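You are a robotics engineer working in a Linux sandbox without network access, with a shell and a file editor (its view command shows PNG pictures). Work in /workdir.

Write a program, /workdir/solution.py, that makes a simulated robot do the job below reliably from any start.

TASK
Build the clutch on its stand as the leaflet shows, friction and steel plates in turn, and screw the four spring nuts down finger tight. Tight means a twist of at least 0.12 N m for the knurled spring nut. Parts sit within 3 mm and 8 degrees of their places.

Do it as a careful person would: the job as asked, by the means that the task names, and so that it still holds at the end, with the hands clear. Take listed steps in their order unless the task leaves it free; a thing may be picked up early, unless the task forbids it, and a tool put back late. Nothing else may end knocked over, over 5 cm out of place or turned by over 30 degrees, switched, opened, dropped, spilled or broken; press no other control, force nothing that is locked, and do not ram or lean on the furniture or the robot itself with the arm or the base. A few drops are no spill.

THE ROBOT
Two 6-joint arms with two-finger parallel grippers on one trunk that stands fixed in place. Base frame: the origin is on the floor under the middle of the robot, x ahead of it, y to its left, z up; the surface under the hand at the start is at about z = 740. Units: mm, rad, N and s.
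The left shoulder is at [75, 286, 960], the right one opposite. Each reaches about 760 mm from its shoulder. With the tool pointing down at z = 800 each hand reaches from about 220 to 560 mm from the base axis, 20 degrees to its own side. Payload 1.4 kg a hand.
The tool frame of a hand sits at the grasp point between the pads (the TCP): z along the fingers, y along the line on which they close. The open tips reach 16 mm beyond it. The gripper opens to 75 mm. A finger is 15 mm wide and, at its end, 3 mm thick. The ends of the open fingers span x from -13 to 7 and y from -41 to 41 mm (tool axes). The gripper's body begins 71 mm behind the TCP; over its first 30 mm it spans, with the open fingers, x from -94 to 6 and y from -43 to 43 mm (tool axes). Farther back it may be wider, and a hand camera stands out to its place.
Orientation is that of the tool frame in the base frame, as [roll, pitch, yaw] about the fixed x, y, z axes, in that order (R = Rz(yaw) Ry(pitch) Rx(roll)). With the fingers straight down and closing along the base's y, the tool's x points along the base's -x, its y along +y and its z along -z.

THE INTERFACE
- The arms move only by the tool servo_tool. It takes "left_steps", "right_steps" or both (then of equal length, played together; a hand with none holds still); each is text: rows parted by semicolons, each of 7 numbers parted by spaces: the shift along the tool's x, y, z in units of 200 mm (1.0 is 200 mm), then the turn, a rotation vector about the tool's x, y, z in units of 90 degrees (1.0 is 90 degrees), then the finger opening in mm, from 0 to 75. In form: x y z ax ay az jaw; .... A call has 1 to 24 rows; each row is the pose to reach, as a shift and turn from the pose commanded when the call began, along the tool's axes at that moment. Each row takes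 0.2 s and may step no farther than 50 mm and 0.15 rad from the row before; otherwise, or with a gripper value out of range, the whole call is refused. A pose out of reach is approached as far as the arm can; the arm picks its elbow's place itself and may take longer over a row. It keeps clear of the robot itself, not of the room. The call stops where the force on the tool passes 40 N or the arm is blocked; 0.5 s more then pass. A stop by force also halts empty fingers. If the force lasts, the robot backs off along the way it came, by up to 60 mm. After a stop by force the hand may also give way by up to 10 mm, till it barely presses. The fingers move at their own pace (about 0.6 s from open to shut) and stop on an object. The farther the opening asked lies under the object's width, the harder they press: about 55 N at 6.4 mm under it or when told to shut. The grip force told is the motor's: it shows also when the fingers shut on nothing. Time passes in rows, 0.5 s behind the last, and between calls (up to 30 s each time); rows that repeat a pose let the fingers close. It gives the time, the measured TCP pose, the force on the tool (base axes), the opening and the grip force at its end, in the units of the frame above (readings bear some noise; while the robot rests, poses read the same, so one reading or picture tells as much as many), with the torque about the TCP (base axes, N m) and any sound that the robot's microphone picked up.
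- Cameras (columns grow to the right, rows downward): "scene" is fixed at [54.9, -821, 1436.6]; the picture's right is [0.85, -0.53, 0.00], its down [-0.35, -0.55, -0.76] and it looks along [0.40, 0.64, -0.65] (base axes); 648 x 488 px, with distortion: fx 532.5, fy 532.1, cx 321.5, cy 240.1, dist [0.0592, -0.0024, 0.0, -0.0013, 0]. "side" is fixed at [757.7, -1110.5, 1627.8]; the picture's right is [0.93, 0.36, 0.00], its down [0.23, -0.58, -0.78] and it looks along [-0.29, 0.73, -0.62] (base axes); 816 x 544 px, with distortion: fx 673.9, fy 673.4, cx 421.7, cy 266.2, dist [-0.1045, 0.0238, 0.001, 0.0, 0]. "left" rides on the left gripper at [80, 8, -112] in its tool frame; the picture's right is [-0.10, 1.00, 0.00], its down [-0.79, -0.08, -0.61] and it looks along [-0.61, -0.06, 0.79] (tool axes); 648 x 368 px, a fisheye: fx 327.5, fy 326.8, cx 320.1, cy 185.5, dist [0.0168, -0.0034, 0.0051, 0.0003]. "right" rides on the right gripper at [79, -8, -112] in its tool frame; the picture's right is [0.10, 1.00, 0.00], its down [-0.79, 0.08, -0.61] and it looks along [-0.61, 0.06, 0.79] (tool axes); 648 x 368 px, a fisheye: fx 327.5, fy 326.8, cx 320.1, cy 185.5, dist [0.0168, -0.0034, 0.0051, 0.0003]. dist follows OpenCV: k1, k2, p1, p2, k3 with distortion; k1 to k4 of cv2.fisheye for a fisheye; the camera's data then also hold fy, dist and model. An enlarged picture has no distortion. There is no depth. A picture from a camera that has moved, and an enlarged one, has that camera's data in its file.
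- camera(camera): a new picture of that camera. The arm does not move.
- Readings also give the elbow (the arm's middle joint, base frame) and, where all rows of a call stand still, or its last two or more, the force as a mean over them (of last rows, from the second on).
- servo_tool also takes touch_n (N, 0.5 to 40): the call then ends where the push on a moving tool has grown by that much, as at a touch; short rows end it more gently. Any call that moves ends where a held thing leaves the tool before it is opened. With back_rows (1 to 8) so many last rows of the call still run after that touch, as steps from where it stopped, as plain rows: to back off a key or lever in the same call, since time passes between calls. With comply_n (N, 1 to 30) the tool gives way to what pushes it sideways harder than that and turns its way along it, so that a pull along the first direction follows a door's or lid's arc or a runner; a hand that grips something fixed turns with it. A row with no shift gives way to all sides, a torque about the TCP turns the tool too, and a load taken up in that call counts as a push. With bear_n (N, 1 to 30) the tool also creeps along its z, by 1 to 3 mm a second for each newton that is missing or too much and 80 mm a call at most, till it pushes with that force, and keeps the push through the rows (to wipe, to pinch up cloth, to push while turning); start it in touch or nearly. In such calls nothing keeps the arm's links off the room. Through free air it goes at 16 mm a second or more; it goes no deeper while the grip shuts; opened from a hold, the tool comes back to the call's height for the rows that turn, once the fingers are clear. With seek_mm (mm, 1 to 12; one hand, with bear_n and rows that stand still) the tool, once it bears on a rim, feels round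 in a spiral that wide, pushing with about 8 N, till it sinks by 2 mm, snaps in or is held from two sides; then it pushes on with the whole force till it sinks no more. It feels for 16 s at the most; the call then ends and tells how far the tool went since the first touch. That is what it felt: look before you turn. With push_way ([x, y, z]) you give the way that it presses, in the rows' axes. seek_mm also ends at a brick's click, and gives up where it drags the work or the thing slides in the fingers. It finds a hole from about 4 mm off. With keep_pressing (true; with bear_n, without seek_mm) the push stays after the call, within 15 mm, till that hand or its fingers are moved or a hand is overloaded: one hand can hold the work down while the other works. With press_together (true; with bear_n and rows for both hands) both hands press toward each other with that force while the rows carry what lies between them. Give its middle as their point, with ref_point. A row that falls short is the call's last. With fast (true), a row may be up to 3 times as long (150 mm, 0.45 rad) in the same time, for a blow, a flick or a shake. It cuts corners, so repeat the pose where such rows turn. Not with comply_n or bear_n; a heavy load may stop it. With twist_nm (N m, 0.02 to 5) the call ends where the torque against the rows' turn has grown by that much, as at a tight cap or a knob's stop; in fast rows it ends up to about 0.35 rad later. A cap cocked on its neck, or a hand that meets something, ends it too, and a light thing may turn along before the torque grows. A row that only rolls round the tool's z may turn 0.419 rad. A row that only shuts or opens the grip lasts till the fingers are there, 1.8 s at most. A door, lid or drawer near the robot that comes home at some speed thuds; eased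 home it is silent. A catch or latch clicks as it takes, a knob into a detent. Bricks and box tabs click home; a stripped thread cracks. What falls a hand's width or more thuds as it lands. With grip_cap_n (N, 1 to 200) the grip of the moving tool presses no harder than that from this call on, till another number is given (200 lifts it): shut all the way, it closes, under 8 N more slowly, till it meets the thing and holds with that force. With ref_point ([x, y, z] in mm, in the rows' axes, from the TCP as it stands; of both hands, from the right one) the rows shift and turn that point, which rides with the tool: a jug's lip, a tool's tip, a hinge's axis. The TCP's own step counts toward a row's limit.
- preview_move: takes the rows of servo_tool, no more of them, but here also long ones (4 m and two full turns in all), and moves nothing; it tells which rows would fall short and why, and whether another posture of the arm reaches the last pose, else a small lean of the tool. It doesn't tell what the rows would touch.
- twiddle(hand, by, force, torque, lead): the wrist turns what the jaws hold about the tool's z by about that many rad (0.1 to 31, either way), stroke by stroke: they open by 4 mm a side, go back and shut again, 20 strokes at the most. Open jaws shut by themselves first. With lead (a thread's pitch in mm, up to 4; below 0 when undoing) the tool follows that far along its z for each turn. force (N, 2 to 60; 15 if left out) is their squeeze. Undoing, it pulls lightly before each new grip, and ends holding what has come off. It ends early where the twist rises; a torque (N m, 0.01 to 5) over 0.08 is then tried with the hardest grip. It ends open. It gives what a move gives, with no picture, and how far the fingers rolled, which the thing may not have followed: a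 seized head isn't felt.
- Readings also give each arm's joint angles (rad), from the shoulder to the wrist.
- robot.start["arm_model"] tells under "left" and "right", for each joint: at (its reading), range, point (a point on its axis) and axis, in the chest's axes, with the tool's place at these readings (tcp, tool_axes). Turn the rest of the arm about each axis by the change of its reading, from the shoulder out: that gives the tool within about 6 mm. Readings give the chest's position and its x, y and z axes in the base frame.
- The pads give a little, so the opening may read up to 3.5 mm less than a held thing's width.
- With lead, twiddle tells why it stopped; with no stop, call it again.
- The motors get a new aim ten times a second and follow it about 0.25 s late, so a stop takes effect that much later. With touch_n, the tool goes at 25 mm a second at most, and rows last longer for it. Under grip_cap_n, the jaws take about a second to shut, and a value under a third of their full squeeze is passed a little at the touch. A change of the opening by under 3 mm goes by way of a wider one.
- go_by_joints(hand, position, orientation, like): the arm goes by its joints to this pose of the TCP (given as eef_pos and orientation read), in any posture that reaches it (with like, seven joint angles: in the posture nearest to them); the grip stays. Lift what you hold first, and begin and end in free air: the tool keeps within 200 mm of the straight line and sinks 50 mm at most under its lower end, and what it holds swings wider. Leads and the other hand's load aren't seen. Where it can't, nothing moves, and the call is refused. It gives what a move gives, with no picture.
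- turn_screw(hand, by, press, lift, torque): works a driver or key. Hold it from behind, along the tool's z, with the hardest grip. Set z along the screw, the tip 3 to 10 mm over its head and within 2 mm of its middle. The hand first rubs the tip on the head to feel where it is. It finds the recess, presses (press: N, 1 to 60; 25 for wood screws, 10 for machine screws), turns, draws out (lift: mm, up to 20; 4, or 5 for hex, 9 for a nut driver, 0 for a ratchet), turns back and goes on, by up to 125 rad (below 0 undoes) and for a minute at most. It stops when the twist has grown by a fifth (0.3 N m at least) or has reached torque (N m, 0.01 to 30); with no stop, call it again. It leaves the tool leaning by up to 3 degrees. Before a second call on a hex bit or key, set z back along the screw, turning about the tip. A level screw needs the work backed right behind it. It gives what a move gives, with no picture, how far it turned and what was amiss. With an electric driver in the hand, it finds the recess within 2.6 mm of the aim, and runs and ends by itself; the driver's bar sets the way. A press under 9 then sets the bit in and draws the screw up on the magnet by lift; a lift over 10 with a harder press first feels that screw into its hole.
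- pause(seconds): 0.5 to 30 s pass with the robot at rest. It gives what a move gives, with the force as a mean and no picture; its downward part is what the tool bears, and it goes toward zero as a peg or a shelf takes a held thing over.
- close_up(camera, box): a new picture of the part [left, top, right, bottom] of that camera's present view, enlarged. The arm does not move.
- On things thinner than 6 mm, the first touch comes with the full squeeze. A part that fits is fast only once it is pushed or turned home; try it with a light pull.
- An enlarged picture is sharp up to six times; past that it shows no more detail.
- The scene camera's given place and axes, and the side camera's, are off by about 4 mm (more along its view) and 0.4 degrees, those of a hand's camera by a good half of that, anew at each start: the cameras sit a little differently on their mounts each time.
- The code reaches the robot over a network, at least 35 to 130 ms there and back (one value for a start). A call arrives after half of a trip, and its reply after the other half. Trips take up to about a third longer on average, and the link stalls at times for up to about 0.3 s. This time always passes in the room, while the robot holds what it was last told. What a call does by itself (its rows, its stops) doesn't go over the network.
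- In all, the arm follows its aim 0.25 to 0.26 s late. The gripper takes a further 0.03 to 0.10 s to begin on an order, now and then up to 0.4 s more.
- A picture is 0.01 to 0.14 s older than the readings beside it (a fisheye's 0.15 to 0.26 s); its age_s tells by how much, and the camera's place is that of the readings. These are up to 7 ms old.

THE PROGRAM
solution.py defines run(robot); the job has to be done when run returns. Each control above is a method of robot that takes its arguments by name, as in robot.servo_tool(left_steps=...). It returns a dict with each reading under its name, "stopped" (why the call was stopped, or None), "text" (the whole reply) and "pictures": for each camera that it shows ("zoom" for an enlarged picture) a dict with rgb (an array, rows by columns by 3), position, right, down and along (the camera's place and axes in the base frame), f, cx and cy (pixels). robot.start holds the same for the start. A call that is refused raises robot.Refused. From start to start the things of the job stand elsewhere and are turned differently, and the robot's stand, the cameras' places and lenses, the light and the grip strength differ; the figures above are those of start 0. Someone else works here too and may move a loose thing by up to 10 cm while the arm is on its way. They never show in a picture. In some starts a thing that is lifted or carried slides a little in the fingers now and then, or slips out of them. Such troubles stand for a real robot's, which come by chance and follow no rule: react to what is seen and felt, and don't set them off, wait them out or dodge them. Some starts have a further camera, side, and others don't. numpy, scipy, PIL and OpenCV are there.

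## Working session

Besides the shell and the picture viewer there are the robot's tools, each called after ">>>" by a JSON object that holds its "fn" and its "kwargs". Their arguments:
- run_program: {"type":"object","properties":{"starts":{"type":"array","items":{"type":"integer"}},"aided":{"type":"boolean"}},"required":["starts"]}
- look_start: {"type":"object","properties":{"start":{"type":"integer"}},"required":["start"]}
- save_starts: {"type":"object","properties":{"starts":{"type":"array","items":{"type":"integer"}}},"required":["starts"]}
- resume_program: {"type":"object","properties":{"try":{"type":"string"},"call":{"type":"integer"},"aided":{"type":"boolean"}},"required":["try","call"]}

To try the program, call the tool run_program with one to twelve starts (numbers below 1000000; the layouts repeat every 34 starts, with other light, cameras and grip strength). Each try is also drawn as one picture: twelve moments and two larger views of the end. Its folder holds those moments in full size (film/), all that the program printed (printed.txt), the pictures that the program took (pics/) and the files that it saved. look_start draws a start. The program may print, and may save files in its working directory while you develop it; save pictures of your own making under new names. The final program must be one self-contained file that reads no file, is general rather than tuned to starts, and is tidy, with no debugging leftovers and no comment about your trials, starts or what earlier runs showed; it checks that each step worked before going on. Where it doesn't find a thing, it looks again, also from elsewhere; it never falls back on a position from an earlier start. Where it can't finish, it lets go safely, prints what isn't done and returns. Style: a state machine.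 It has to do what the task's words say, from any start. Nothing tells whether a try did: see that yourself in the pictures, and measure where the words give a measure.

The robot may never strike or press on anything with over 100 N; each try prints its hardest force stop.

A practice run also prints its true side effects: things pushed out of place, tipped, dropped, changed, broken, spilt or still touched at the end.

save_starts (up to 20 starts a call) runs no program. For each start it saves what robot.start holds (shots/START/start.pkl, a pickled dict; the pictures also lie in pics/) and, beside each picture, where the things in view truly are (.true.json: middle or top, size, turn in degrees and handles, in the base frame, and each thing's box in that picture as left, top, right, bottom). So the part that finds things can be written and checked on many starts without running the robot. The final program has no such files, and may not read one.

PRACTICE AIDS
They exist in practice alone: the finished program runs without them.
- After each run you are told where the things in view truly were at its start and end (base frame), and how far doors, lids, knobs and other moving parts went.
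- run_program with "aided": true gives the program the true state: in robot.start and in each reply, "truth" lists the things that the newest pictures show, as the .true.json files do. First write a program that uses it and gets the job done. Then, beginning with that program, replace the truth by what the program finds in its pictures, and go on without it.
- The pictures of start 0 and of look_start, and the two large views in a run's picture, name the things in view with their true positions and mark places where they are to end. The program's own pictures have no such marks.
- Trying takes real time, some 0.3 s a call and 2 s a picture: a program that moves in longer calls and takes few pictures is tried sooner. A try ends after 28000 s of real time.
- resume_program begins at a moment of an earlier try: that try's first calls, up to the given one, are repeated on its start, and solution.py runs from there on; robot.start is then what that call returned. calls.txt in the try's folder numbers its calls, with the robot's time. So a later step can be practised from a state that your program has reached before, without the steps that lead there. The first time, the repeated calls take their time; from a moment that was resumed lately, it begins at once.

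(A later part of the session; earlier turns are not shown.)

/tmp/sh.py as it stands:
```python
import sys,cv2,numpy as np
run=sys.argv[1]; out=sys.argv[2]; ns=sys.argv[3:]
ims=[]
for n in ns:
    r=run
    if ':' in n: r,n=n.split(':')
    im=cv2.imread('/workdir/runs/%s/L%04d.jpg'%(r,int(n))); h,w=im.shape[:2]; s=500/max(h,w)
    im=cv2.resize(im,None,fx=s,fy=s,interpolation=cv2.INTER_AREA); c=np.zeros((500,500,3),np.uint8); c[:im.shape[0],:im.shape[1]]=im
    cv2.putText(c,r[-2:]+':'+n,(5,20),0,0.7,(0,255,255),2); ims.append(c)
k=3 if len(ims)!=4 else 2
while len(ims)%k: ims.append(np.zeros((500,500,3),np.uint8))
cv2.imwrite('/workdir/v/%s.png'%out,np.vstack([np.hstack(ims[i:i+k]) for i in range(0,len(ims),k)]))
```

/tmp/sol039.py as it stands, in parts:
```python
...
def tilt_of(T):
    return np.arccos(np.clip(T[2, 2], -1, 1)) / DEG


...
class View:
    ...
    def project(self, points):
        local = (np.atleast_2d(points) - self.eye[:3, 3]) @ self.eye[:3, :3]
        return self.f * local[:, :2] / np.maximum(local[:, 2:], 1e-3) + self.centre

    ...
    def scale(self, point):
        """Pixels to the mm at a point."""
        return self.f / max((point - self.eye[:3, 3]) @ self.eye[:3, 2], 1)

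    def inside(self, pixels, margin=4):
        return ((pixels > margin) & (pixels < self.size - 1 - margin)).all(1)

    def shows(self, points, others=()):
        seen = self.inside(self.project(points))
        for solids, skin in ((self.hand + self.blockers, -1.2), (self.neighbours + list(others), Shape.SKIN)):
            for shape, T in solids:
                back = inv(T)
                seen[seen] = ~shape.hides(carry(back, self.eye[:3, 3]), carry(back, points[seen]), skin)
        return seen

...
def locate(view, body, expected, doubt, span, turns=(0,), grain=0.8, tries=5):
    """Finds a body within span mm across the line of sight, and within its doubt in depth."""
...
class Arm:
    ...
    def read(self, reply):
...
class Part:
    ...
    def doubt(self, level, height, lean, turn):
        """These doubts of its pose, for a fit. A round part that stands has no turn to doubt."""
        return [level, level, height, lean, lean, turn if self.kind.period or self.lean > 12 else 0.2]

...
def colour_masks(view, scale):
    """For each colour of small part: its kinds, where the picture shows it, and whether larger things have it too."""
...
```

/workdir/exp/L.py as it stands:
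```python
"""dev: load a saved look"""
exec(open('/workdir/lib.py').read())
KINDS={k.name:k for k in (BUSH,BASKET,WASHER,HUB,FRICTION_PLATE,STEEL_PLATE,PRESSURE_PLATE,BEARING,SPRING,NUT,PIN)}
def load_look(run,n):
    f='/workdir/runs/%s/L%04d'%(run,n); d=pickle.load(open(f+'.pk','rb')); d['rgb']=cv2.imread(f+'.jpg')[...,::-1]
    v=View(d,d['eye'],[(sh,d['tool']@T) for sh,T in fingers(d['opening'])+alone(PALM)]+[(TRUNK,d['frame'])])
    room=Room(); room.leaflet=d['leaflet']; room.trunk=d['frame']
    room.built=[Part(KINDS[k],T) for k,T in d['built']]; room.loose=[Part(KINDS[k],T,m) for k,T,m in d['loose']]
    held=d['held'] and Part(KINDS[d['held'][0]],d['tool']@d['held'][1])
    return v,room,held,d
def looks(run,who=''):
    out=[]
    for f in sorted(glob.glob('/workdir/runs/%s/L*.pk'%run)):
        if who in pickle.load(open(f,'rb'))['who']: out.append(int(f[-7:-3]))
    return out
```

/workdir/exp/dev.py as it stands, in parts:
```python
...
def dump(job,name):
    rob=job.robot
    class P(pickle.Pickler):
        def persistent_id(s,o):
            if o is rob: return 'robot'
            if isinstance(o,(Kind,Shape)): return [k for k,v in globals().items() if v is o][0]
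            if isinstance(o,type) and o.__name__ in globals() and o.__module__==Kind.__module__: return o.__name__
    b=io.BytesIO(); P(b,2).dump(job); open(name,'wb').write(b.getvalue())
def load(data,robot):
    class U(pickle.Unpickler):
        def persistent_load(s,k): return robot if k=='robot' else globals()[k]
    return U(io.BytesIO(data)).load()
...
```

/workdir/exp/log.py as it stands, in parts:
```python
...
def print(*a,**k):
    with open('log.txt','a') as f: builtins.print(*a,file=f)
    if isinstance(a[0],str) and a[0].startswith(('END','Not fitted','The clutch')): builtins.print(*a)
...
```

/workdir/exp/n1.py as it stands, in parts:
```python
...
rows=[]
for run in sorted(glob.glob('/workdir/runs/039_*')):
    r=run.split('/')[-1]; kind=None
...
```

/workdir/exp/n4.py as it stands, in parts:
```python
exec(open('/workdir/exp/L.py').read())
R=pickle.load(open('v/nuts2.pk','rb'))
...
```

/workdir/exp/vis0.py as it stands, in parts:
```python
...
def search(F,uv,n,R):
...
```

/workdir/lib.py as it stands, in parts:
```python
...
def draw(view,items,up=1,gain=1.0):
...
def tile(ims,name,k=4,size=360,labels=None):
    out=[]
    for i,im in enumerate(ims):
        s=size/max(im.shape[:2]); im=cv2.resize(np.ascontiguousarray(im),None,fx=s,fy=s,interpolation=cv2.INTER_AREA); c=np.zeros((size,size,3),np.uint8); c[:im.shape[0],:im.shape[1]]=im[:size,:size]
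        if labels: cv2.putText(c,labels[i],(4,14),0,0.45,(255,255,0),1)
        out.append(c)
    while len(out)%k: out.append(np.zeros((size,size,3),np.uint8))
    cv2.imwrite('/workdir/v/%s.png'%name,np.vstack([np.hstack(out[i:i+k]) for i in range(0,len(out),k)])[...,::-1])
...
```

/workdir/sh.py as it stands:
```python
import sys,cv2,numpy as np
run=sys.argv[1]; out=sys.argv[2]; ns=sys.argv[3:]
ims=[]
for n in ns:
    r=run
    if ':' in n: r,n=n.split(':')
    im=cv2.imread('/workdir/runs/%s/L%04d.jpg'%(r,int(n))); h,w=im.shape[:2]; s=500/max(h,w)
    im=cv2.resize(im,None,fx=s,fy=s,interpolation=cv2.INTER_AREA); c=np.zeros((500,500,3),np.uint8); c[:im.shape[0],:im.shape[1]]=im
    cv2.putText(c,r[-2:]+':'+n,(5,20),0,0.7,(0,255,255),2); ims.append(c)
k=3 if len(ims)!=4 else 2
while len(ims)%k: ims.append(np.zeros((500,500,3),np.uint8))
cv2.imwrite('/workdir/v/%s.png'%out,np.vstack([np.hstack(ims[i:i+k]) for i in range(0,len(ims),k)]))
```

```bash
cd /workdir; grep -n "lifter_pin" runs/039_start63/log.txt | grep -v known | cut -c1-260 | tail -8; ./lg 039_start63 1135 1300 150; grep -h "PICK.*lifter" runs/0*/log.txt | cut -c1-150
```

```text
765:   L1140 found lifter_pin[-254. -167.  -17.] t0 y-3 m0.57
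767:[1140] t2083 w4973 #19 PICK right lifter_pin[-254. -167.  -17.] t0 y-3 m0.57 r27 yaw 45 tilt 30 w18 TRUE [-252.  -163.   -25.1] y-93 t180
772:[1144] t2091 w4979 #19 LOOK right lifter_pin[-254. -167.  -17.] t0 y-3 m0.57 r26 yaw 75 tilt 30 w18 TRUE [-252.  -163.   -25.1] y-93 t180
774:   L1146 found lifter_pin[-255. -168.  -17.] t0 y3 m0.56
776:[1146] t2094 w4982 #19 PICK right lifter_pin[-255. -168.  -17.] t0 y3 m0.56 r26 yaw 75 tilt 30 w18 TRUE [-252.  -163.   -25.1] y-93 t180
781:[1150] t2102 w4989 #19 LOOK right lifter_pin[-255. -168.  -17.] t0 y3 m0.56 r26 yaw -45 tilt 30 w18 TRUE [-252.  -163.   -25.1] y-93 t180
783:   L1152 found lifter_pin[-257. -162.  -17.] t0 y-3 m0.59
785:[1152] t2107 w4994 #19 PICK right lifter_pin[-257. -162.  -17.] t0 y-3 m0.59 r26 yaw -45 tilt 30 w18 TRUE [-252.  -163.   -25.1] y-93 t180
[1136] t2076 w4964 #18 CHECK
 L1138 see_site<check m=0.31 n=2562 [-0.7 0.9 1.3 -0.2 -0. 0. ]
 mate basket [-0.2 -1.1 -3.3] [-1. 0. 9.5] y-93 t0 hub [0.4 0.1 -3.7] [0. 1. 19.8] y-94 t0 releas [0.4 0.1 -3.7] [-1. 0. 47.] y97 t0
 L1138 placed m=0.56 n=216 [0.3 -0.1 0. 0.1 -0. -0.1]
[1138] t2079 w4968 #19 LOOK right lifter_pin[-252. -164. -16.] t180 y-32 m0.43 r14 yaw 75 tilt 45 w18 stage TRUE [-252. -163. -25.1] y-93 t180
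 L1140 look<advance m=0.52 n=187 [-1.3 2.8 -3.5 -0. -1.3 0. ]
 L1140 found lifter_pin[-254. -167. -17.] t0 y-3 m0.57
[1140] t2083 w4973 #19 PICK right lifter_pin[-254. -167. -17.] t0 y-3 m0.57 r27 yaw 45 tilt 30 w18 TRUE [-252. -163. -25.1] y-93 t180
 L1143 part m=0.14 n=169 [-0.7 0.1 -2.8]
Pick: the lifter pin is not where it was
[1143] t2088 w4977 #19 RECOVER
[1144] t2091 w4979 #19 LOOK right lifter_pin[-254. -167. -17.] t0 y-3 m0.57 r26 yaw 75 tilt 30 w18 TRUE [-252. -163. -25.1] y-93 t180
 L1146 look<advance m=0.49 n=191 [-1. 3.1 -3.6 -0.1 -0.8 -0. ]
 L1146 found lifter_pin[-255. -168. -17.] t0 y3 m0.56
[1146] t2094 w4982 #19 PICK right lifter_pin[-255. -168. -17.] t0 y3 m0.56 r26 yaw 75 tilt 30 w18 TRUE [-252. -163. -25.1] y-93 t180
 L1149 part m=0.13 n=169 [0.4 -0.7 -2.9]
Pick: the lifter pin is not where it was
[1149] t2099 w4987 #19 RECOVER
[1150] t2102 w4989 #19 LOOK right lifter_pin[-255. -168. -17.] t0 y3 m0.56 r26 yaw -45 tilt 30 w18 TRUE [-252. -163. -25.1] y-93 t180
 L1152 look<advance m=0.50 n=144 [0.8 0.6 -5.9 0. -1.1 0.1]
 L1152 found lifter_pin[-257. -162. -17.] t0 y-3 m0.59
[1152] t2107 w4994 #19 PICK right lifter_pin[-257. -162. -17.] t0 y-3 m0.59 r26 yaw -45 tilt 30 w18 TRUE [-252. -163. -25.1] y-93 t180
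 L1155 part m=0.31 n=171 [2.3 -0.4 -2.9]
 L1157 part m=0.36 n=174 [-0.1 -0.4 0.1]
 sink left -1.3 [-2. -1. 6.3]
 L1164 hold [-0.5 -0.5 -0.2 -0.2 0.9 -0. ] tilt 1.3 open 16.4 sq 42 TRUE [-254. -163. 16.9] y-94 t179
[1164] t2125 w5011 #19 FIT
 L1167 hold [0.8 -1.4 -0.2 -2.5 -1. -0. ] tilt 2.6 open 16.4 sq 42 TRUE [-3. -3. 88.8] y-4 t179
 L1168 see_site<fit m=0.39 n=2377 [-0.9 1.8 2.1 0.1 -0. -0. ] held [-1.4 -4.5 77.9] TRUE [-3. -3. 88.8] y-4 t179
 mate basket [-0.2 -1. -3.4] [-1. 0. 9.5] y-93 t0 hub [0.3 0.1 -3.6] [0. 1. 19.8] y-94 t0 releas [-0.8 -0.7 -3.6] [-1. 0. 47.] y97 t0
 L1171 line_up<enter m=0.36 n=2312 [0.3 -0.8 -0. -0. 0. -0. ] held [-0.1 0.1 59.4] TRUE [-2. 0. 69.8] y-4 t177
 lined up [-0.8 -0.7 55.2] [0.6 0.7 4.2 0.2 -0.4 -0. ]
 sink left -2.4 [-1.9 -0.4 -0.5]
 lower left [1.7 1.4 1.6] [2.5 0.8 -0.1]
 L1175 enter<fit m=0.35 n=2365 [-0.2 0.2 -0. 0.1 0. -0. ] held [1.3 0.7 48.5] TRUE [-1. 1. 58.9] y-4 t177
 let go at [1.3 0.7 48.5] tilt 0 [2.2 0.5 -1. ]
[1177] t2146 w5037 #19 CHECK
 L1179 see_site<check m=0.37 n=2498 [0.8 0.3 3.1 0.5 -0.3 -0. ]
 mate basket [-0.3 -0.9 -3.3] [-1. 0. 9.5] y-93 t0 hub [0.3 0.1 -3.7] [0. 1. 19.8] y-94 t0 releas [-0.7 -0.7 -3.7] [-1. 0. 47.] y97 t0
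 L1179 placed m=0.42 n=134 [0.4 1.6 0.4 0.4 -0.2 -0.1] TRUE [-1. 1. 55.9] y-4 t180
[1179] t2149 w5041 #20 FINISH
The clutch is built and its four nuts are tight.
END built 20 calls 1181 t 2155 wall 5045 cpu 210
[84] t136 w191 #1 PICK right lifter_pin[144. -20. -13.] t76 y179 m0.53 r14 yaw 13 tilt 38 w18 stage TRUE [146.  -18.  -27.1] y93 t76
[1010] t1940 w2013 #19 PICK right lifter_pin[ -45. -126.   -7.] t0 y-2 m0.72 r28 yaw 0 tilt 15 w18 TRUE [ -46.  -127.   -15.2] y-121 t0
[949] t1729 w4092 #19 PICK right lifter_pin[  56. -103.   -6.] t0 y-0 m0.72 r28 yaw 15 tilt 15 w18 TRUE [  54.  -103.   -15.2] y16 t0
[1141] t2229 w4760 #19 PICK right lifter_pin[  89. -179.   -7.] t1 y0 m0.70 r27 yaw 0 tilt 45 w18 TRUE [  86.  -180.   -15.2] y-110 t0
[930] t1798 w4146 #19 PICK right lifter_pin[ 38. 105.  -8.] t1 y-5 m0.67 r27 yaw 15 tilt 30 w18 TRUE [ 35.  105.  -15.2] y-31 t0
[983] t1844 w4281 #19 PICK right lifter_pin[-192.  -31.   -6.] t0 y-3 m0.67 r27 yaw 30 tilt 30 w18 TRUE [-191.   -31.   -15.2] y92 t0
[1318] t2415 w5190 #19 PICK right lifter_pin[-141.  116.   -7.] t0 y-1 m0.67 r27 yaw 15 tilt 30 w18 TRUE [-142.   116.   -15.2] y9 t0
[1140] t2083 w4973 #19 PICK right lifter_pin[-254. -167.  -17.] t0 y-3 m0.57 r27 yaw 45 tilt 30 w18 TRUE [-252.  -163.   -25.1] y-93 t180
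[1146] t2094 w4982 #19 PICK right lifter_pin[-255. -168.  -17.] t0 y3 m0.56 r26 yaw 75 tilt 30 w18 TRUE [-252.  -163.   -25.1] y-93 t180
[1152] t2107 w4994 #19 PICK right lifter_pin[-257. -162.  -17.] t0 y-3 m0.59 r26 yaw -45 tilt 30 w18 TRUE [-252.  -163.   -25.1] y-93 t180
```

```bash
cd /workdir; python3 sh.py 039_start63 a 1140 1143 1152 1155 1164 1179; python3 -c "
import cv2
for n in (1140,1143,1155,1164,1179): print(cv2.imread('runs/039_start63/L%04d.jpg'%n).shape)"
```

```text
(648, 648, 3)
(648, 648, 3)
(648, 648, 3)
(648, 648, 3)
(648, 648, 3)
```

View /workdir/v/a.png

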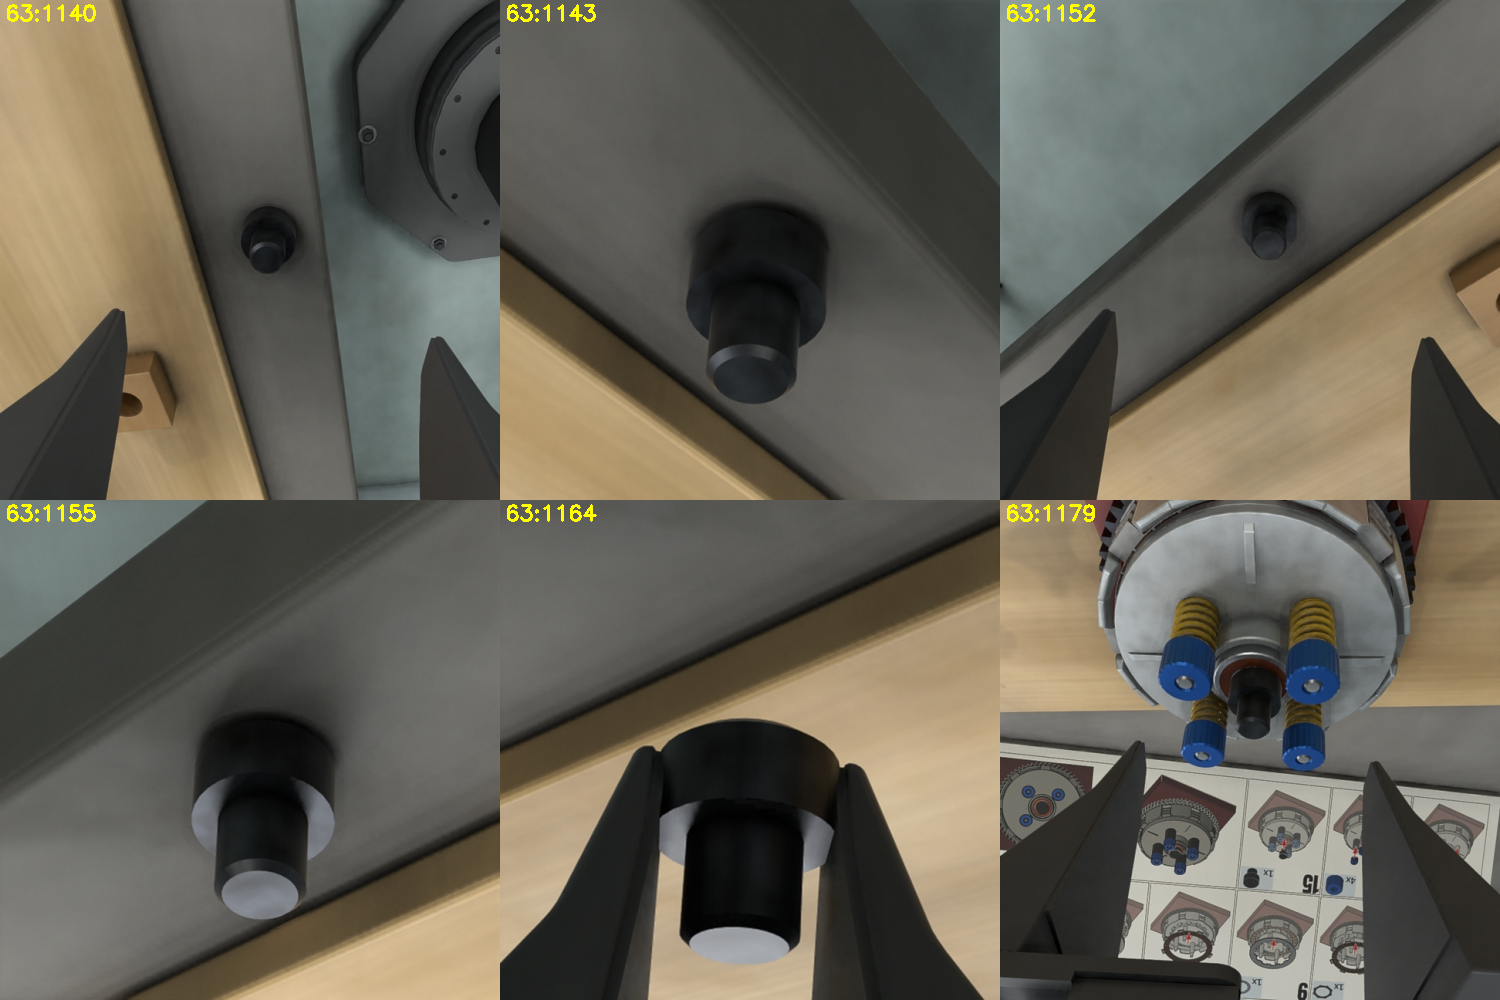

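```bash
cd /workdir; cat > exp/r1.py <<'P'
exec(open('/workdir/exp/L.py').read())
import re
rows=[]
for run in sorted(glob.glob('/workdir/runs/039_*')+glob.glob('/workdir/runs/03[1-8]_*')):
    r=run.split('/')[-1]; kind=None
    if not os.path.exists(run+'/log.txt'): continue
    for l in open(run+'/log.txt'):
        m=re.match(r'\[(\d+)\].* #(\d+) (PICK|LOOK) \w+ (\w+)\[(.*?)\] t(\d+)',l)
        if m:
            kind=m.group(4).replace('_',' '); pick=int(m.group(1)); mid=np.array(m.group(5).split(),float); tb=int(m.group(6)); k=0
            t=re.search(r'TRUE \[(.*?)\] y(-?\d+) t(\d+)',l); tt=int(t.group(3)) if t else None
        m=re.match(r'   L(\d+) (part|look<advance) m=([\d.]+)',l)
        if m and kind and not KINDS[kind].large:
            rows.append((r,int(m.group(1)),m.group(2)[:4],k,kind,mid,tb,tt,float(m.group(3)))); k+=1
pickle.dump(rows,open('v/close.pk','wb'))
print(len(rows))
for kind in KINDS:
    for k in (0,1):
        for name,f in (('up',lambda x:x[6]<12),('odd',lambda x:x[6]>=12)):
            ms=[x[8] for x in rows if x[4]==kind and x[2]=='part' and min(x[3],1)==k and f(x) and x[0][:3]=='039']
            if ms: print(kind,k,name,len(ms),np.percentile(ms,(0,10,25,50,100)))
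print([(x[0][4:],x[1],x[4],x[6],x[7],x[8]) for x in rows if x[2]=='part' and x[8]<0.27 and x[0][:3]=='039'])
P
python3 exp/r1.py
```

```text
619
bush 0 up 12 [0.13 0.33 0.34 0.38 0.42]
bush 0 odd 4 [0.35 0.35 0.35 0.39 0.5 ]
bush 1 up 11 [0.29 0.31 0.32 0.34 0.39]
bush 1 odd 4 [0.36 0.37 0.38 0.38 0.45]
thrust washer 0 up 10 [0.37 0.38 0.4  0.44 0.52]
thrust washer 1 up 10 [0.3  0.34 0.34 0.38 0.53]
release bearing 0 up 12 [0.01 0.14 0.49 0.54 0.61]
release bearing 0 odd 8 [0.05 0.05 0.06 0.15 0.61]
release bearing 1 up 10 [0.45 0.46 0.5  0.54 0.61]
release bearing 1 odd 4 [0.22 0.23 0.25 0.38 0.6 ]
spring 0 up 48 [0.18 0.3  0.32 0.35 0.44]
spring 0 odd 13 [0.14 0.24 0.29 0.35 0.47]
spring 1 up 54 [0.18 0.3  0.32 0.35 0.44]
spring 1 odd 16 [0.12 0.15 0.21 0.34 0.41]
spring nut 0 up 55 [0.14 0.3  0.34 0.43 0.56]
spring nut 0 odd 12 [0.12 0.13 0.15 0.27 0.44]
spring nut 1 up 55 [0.26 0.3  0.35 0.41 0.54]
spring nut 1 odd 7 [0.21 0.26 0.31 0.38 0.45]
lifter pin 0 up 8 [0.13 0.14 0.27 0.38 0.52]
lifter pin 1 up 6 [0.33 0.34 0.35 0.37 0.42]
[('start34', 801, 'spring nut', 90, None, 0.23), ('start34', 803, 'spring nut', 90, None, 0.21), ('start34', 844, 'spring nut', 28, None, 0.13), ('start34', 871, 'spring nut', 29, None, 0.17), ('start34', 878, 'spring nut', 29, None, 0.12), ('start34', 884, 'spring nut', 28, None, 0.13), ('start34', 891, 'spring nut', 27, None, 0.16), ('start35', 587, 'release bearing', 0, 0, 0.01), ('start35', 1114, 'spring nut', 0, None, 0.2), ('start35', 1899, 'spring nut', 1, None, 0.17), ('start35', 1902, 'spring nut', 1, None, 0.14), ('start35', 1905, 'spring nut', 1, None, 0.19), ('start41', 642, 'spring', 91, 90, 0.12), ('start41', 652, 'spring', 90, 90, 0.14), ('start41', 662, 'spring', 90, 90, 0.17), ('start42', 641, 'spring', 1, 0, 0.18), ('start43',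 530, 'spring', 90, 90, 0.16), ('start49', 896, 'spring nut', 0, None, 0.26), ('start49', 899, 'spring nut', 0, None, 0.26), ('start51', 73, 'bush', 0, 0, 0.13), ('start51', 407, 'release bearing', 31, 41, 0.26), ('start51', 457, 'spring', 0, 0, 0.25), ('start54', 487, 'release bearing', 0, 26, 0.1), ('start54', 509, 'release bearing', 89, 26, 0.05), ('start54', 531, 'release bearing', 89, 26, 0.06), ('start54', 553, 'release bearing', 90, 26, 0.05), ('start54', 575, 'release bearing', 89, 26, 0.06), ('start54', 581, 'release bearing', 30, 26, 0.23), ('start54', 584, 'release bearing', 30, 26, 0.22), ('start63', 546, 'spring', 0, 90, 0.24), ('start63', 548, 'spring', 0, 90, 0.18), ('start63', 554, 'spring', 32, 90, 0.14), ('start63', 561, 'spring', 90, 90, 0.24), ('start63', 585, 'spring', 0, 90, 0.22), ('start63', 588, 'spring', 0, 90, 0.19), ('start63', 594, 'spring', 90, 90, 0.26), ('start63', 597, 'spring', 90, 90, 0.22), ('start63', 1143, 'lifter pin', 0, 180, 0.14), ('start63', 1149, 'lifter pin', 0, 180, 0.13)]
```

```bash
cd /workdir; cat > exp/r2.py <<'P'
exec(open('/workdir/exp/L.py').read())
rows=pickle.load(open('v/close.pk','rb'))
def get(r,n):
    x=[x for x in rows if x[0]=='039_start%d'%r and x[1]==n][0]
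    v,room,held,d=load_look(x[0],n); kind=KINDS[x[4]]
    p=min([p for p in room.loose if p.kind is kind],key=lambda p:norm(p.middle-x[5])); v.neighbours=room.fixture
    return v,room,p,x
if __name__=='__main__':
  ims=[];lab=[]
  for r,n in ((41,642),(41,652),(43,530),(42,641),(63,546),(63,561),(51,73),(54,581),(34,801),(34,844),(51,407),(49,896)):
    v,room,p,x=get(r,n); k=p.kind
    f=locate(v,k.detail,p.T,p.doubt(10,4,1,6) if x[3]==0 else p.doubt(3,2,1,3),15 if x[3]==0 else 5,k.turns,k.grain)
    ims.append(draw(v,[(k.detail,f.T)],gain=1.3)); lab.append('%d:%d m%.2f t%.0f'%(r,n,f.match,tilt_of(f.T)))
  tile(ims,'a',4,450,lab)
P
python3 exp/r2.py
```

```text
(no output)
```

View /workdir/v/a.png

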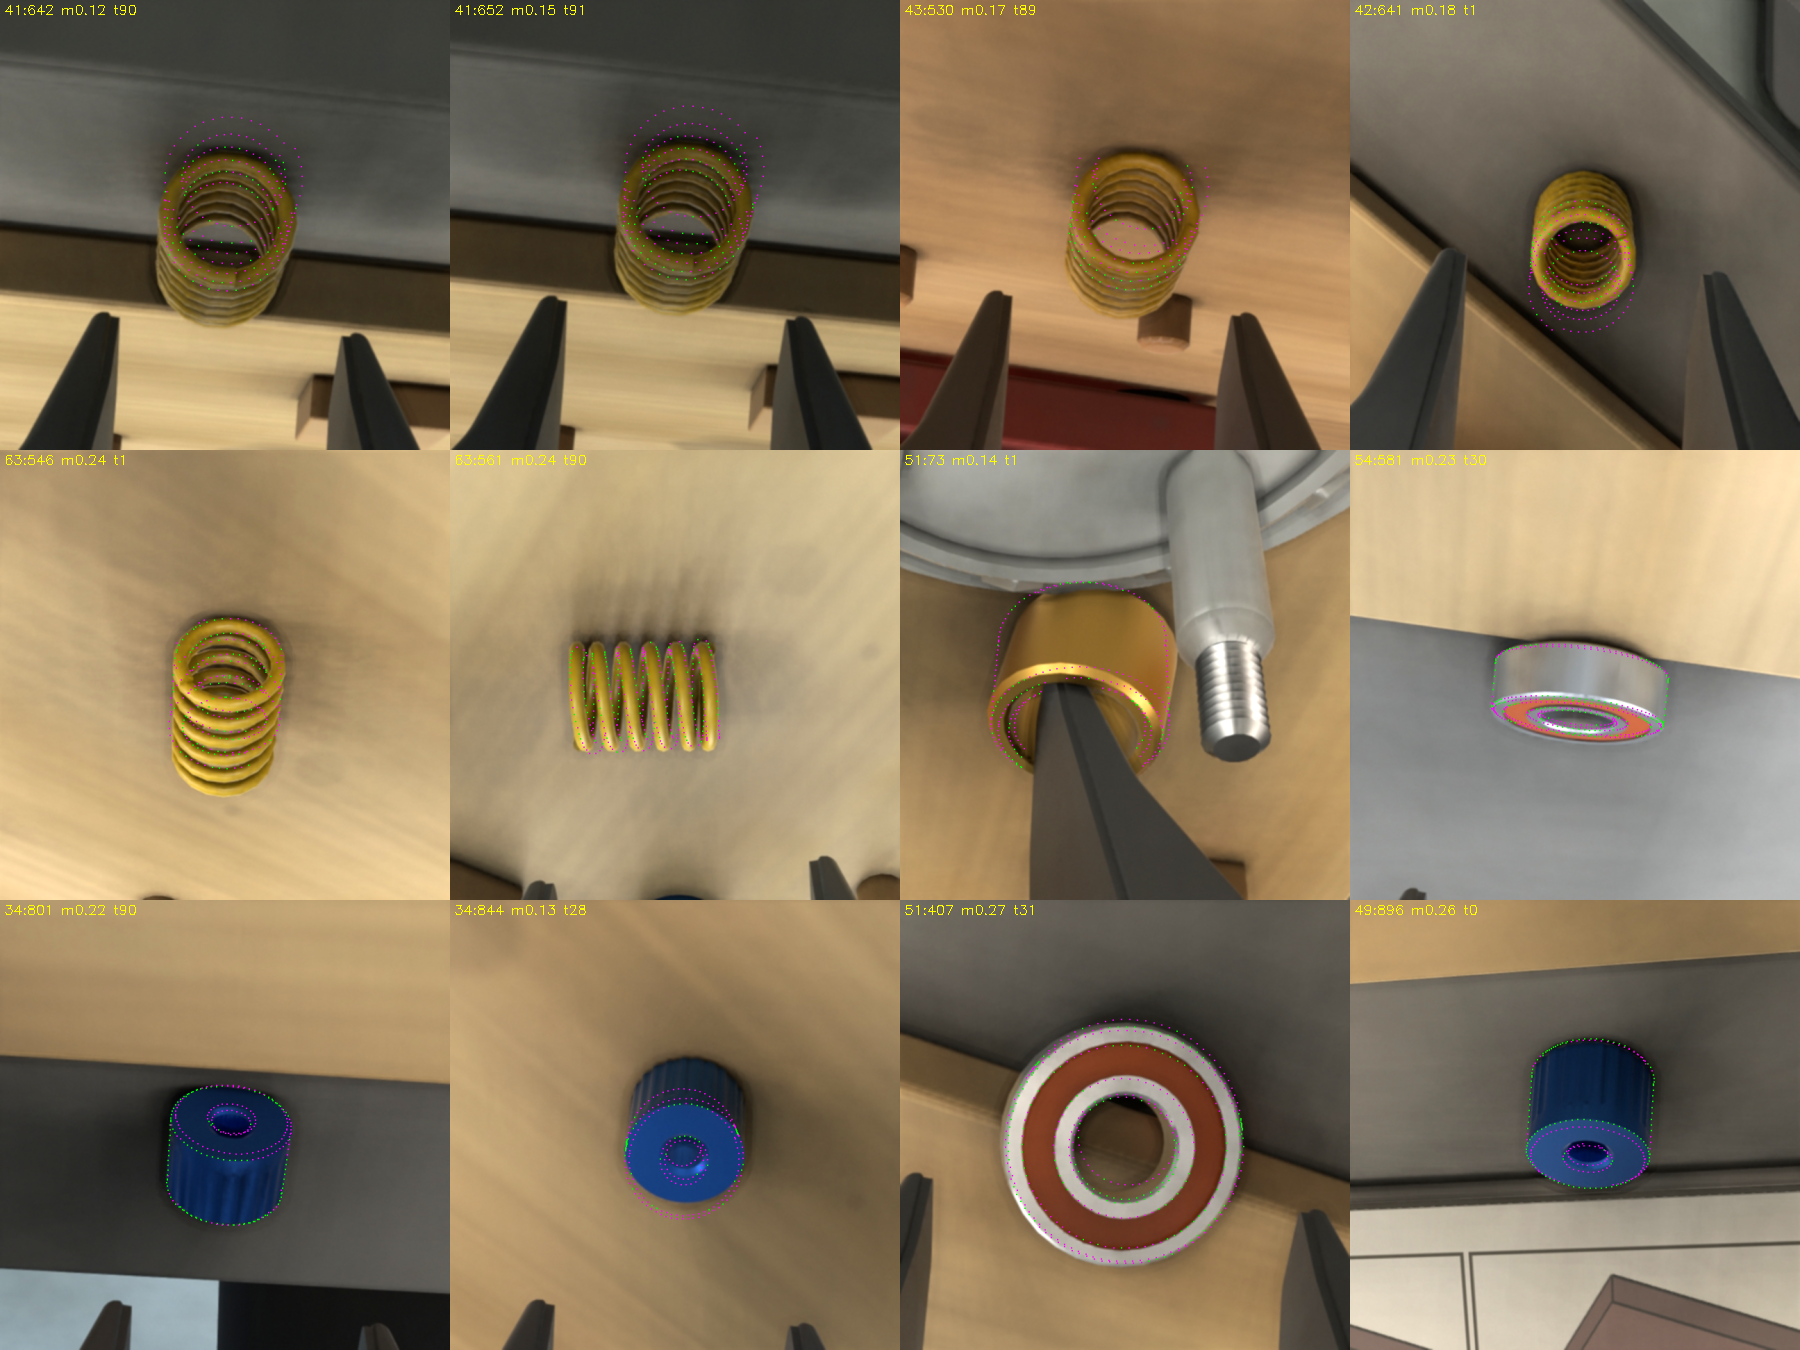

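```bash
cd /workdir; cat > exp/r3.py <<'P'
exec(open('/workdir/exp/L.py').read())
ims=[];lab=[]
P=np.array([-255,310,-17.])
for n in looks('039_start67','glance')[:30]:
    v,room,held,d=load_look('039_start67',n)
    px=v.project(P)
    if not v.inside(px,20)[0]: continue
    s=v.scale(P); c=px[0].astype(int); h=int(40*s)
    m=colour_masks(v,s)
    im=v.rgb.astype(np.uint8); mk=np.stack([m[1][1],m[3][1],m[2][1]],-1).astype(np.uint8)*255
    for x in (im,mk):
        p=np.pad(x,((h,h),(h,h),(0,0))); ims.append(cv2.resize(p[c[1]:c[1]+2*h,c[0]:c[0]+2*h],(300,300),interpolation=cv2.INTER_CUBIC)); lab.append('%d s%.1f vis%d'%(n,s,v.shows(P[None])[0]))
tile(ims[:12],'a',4,300,lab)
P
python3 exp/r3.py
```

```text
(no output)
```

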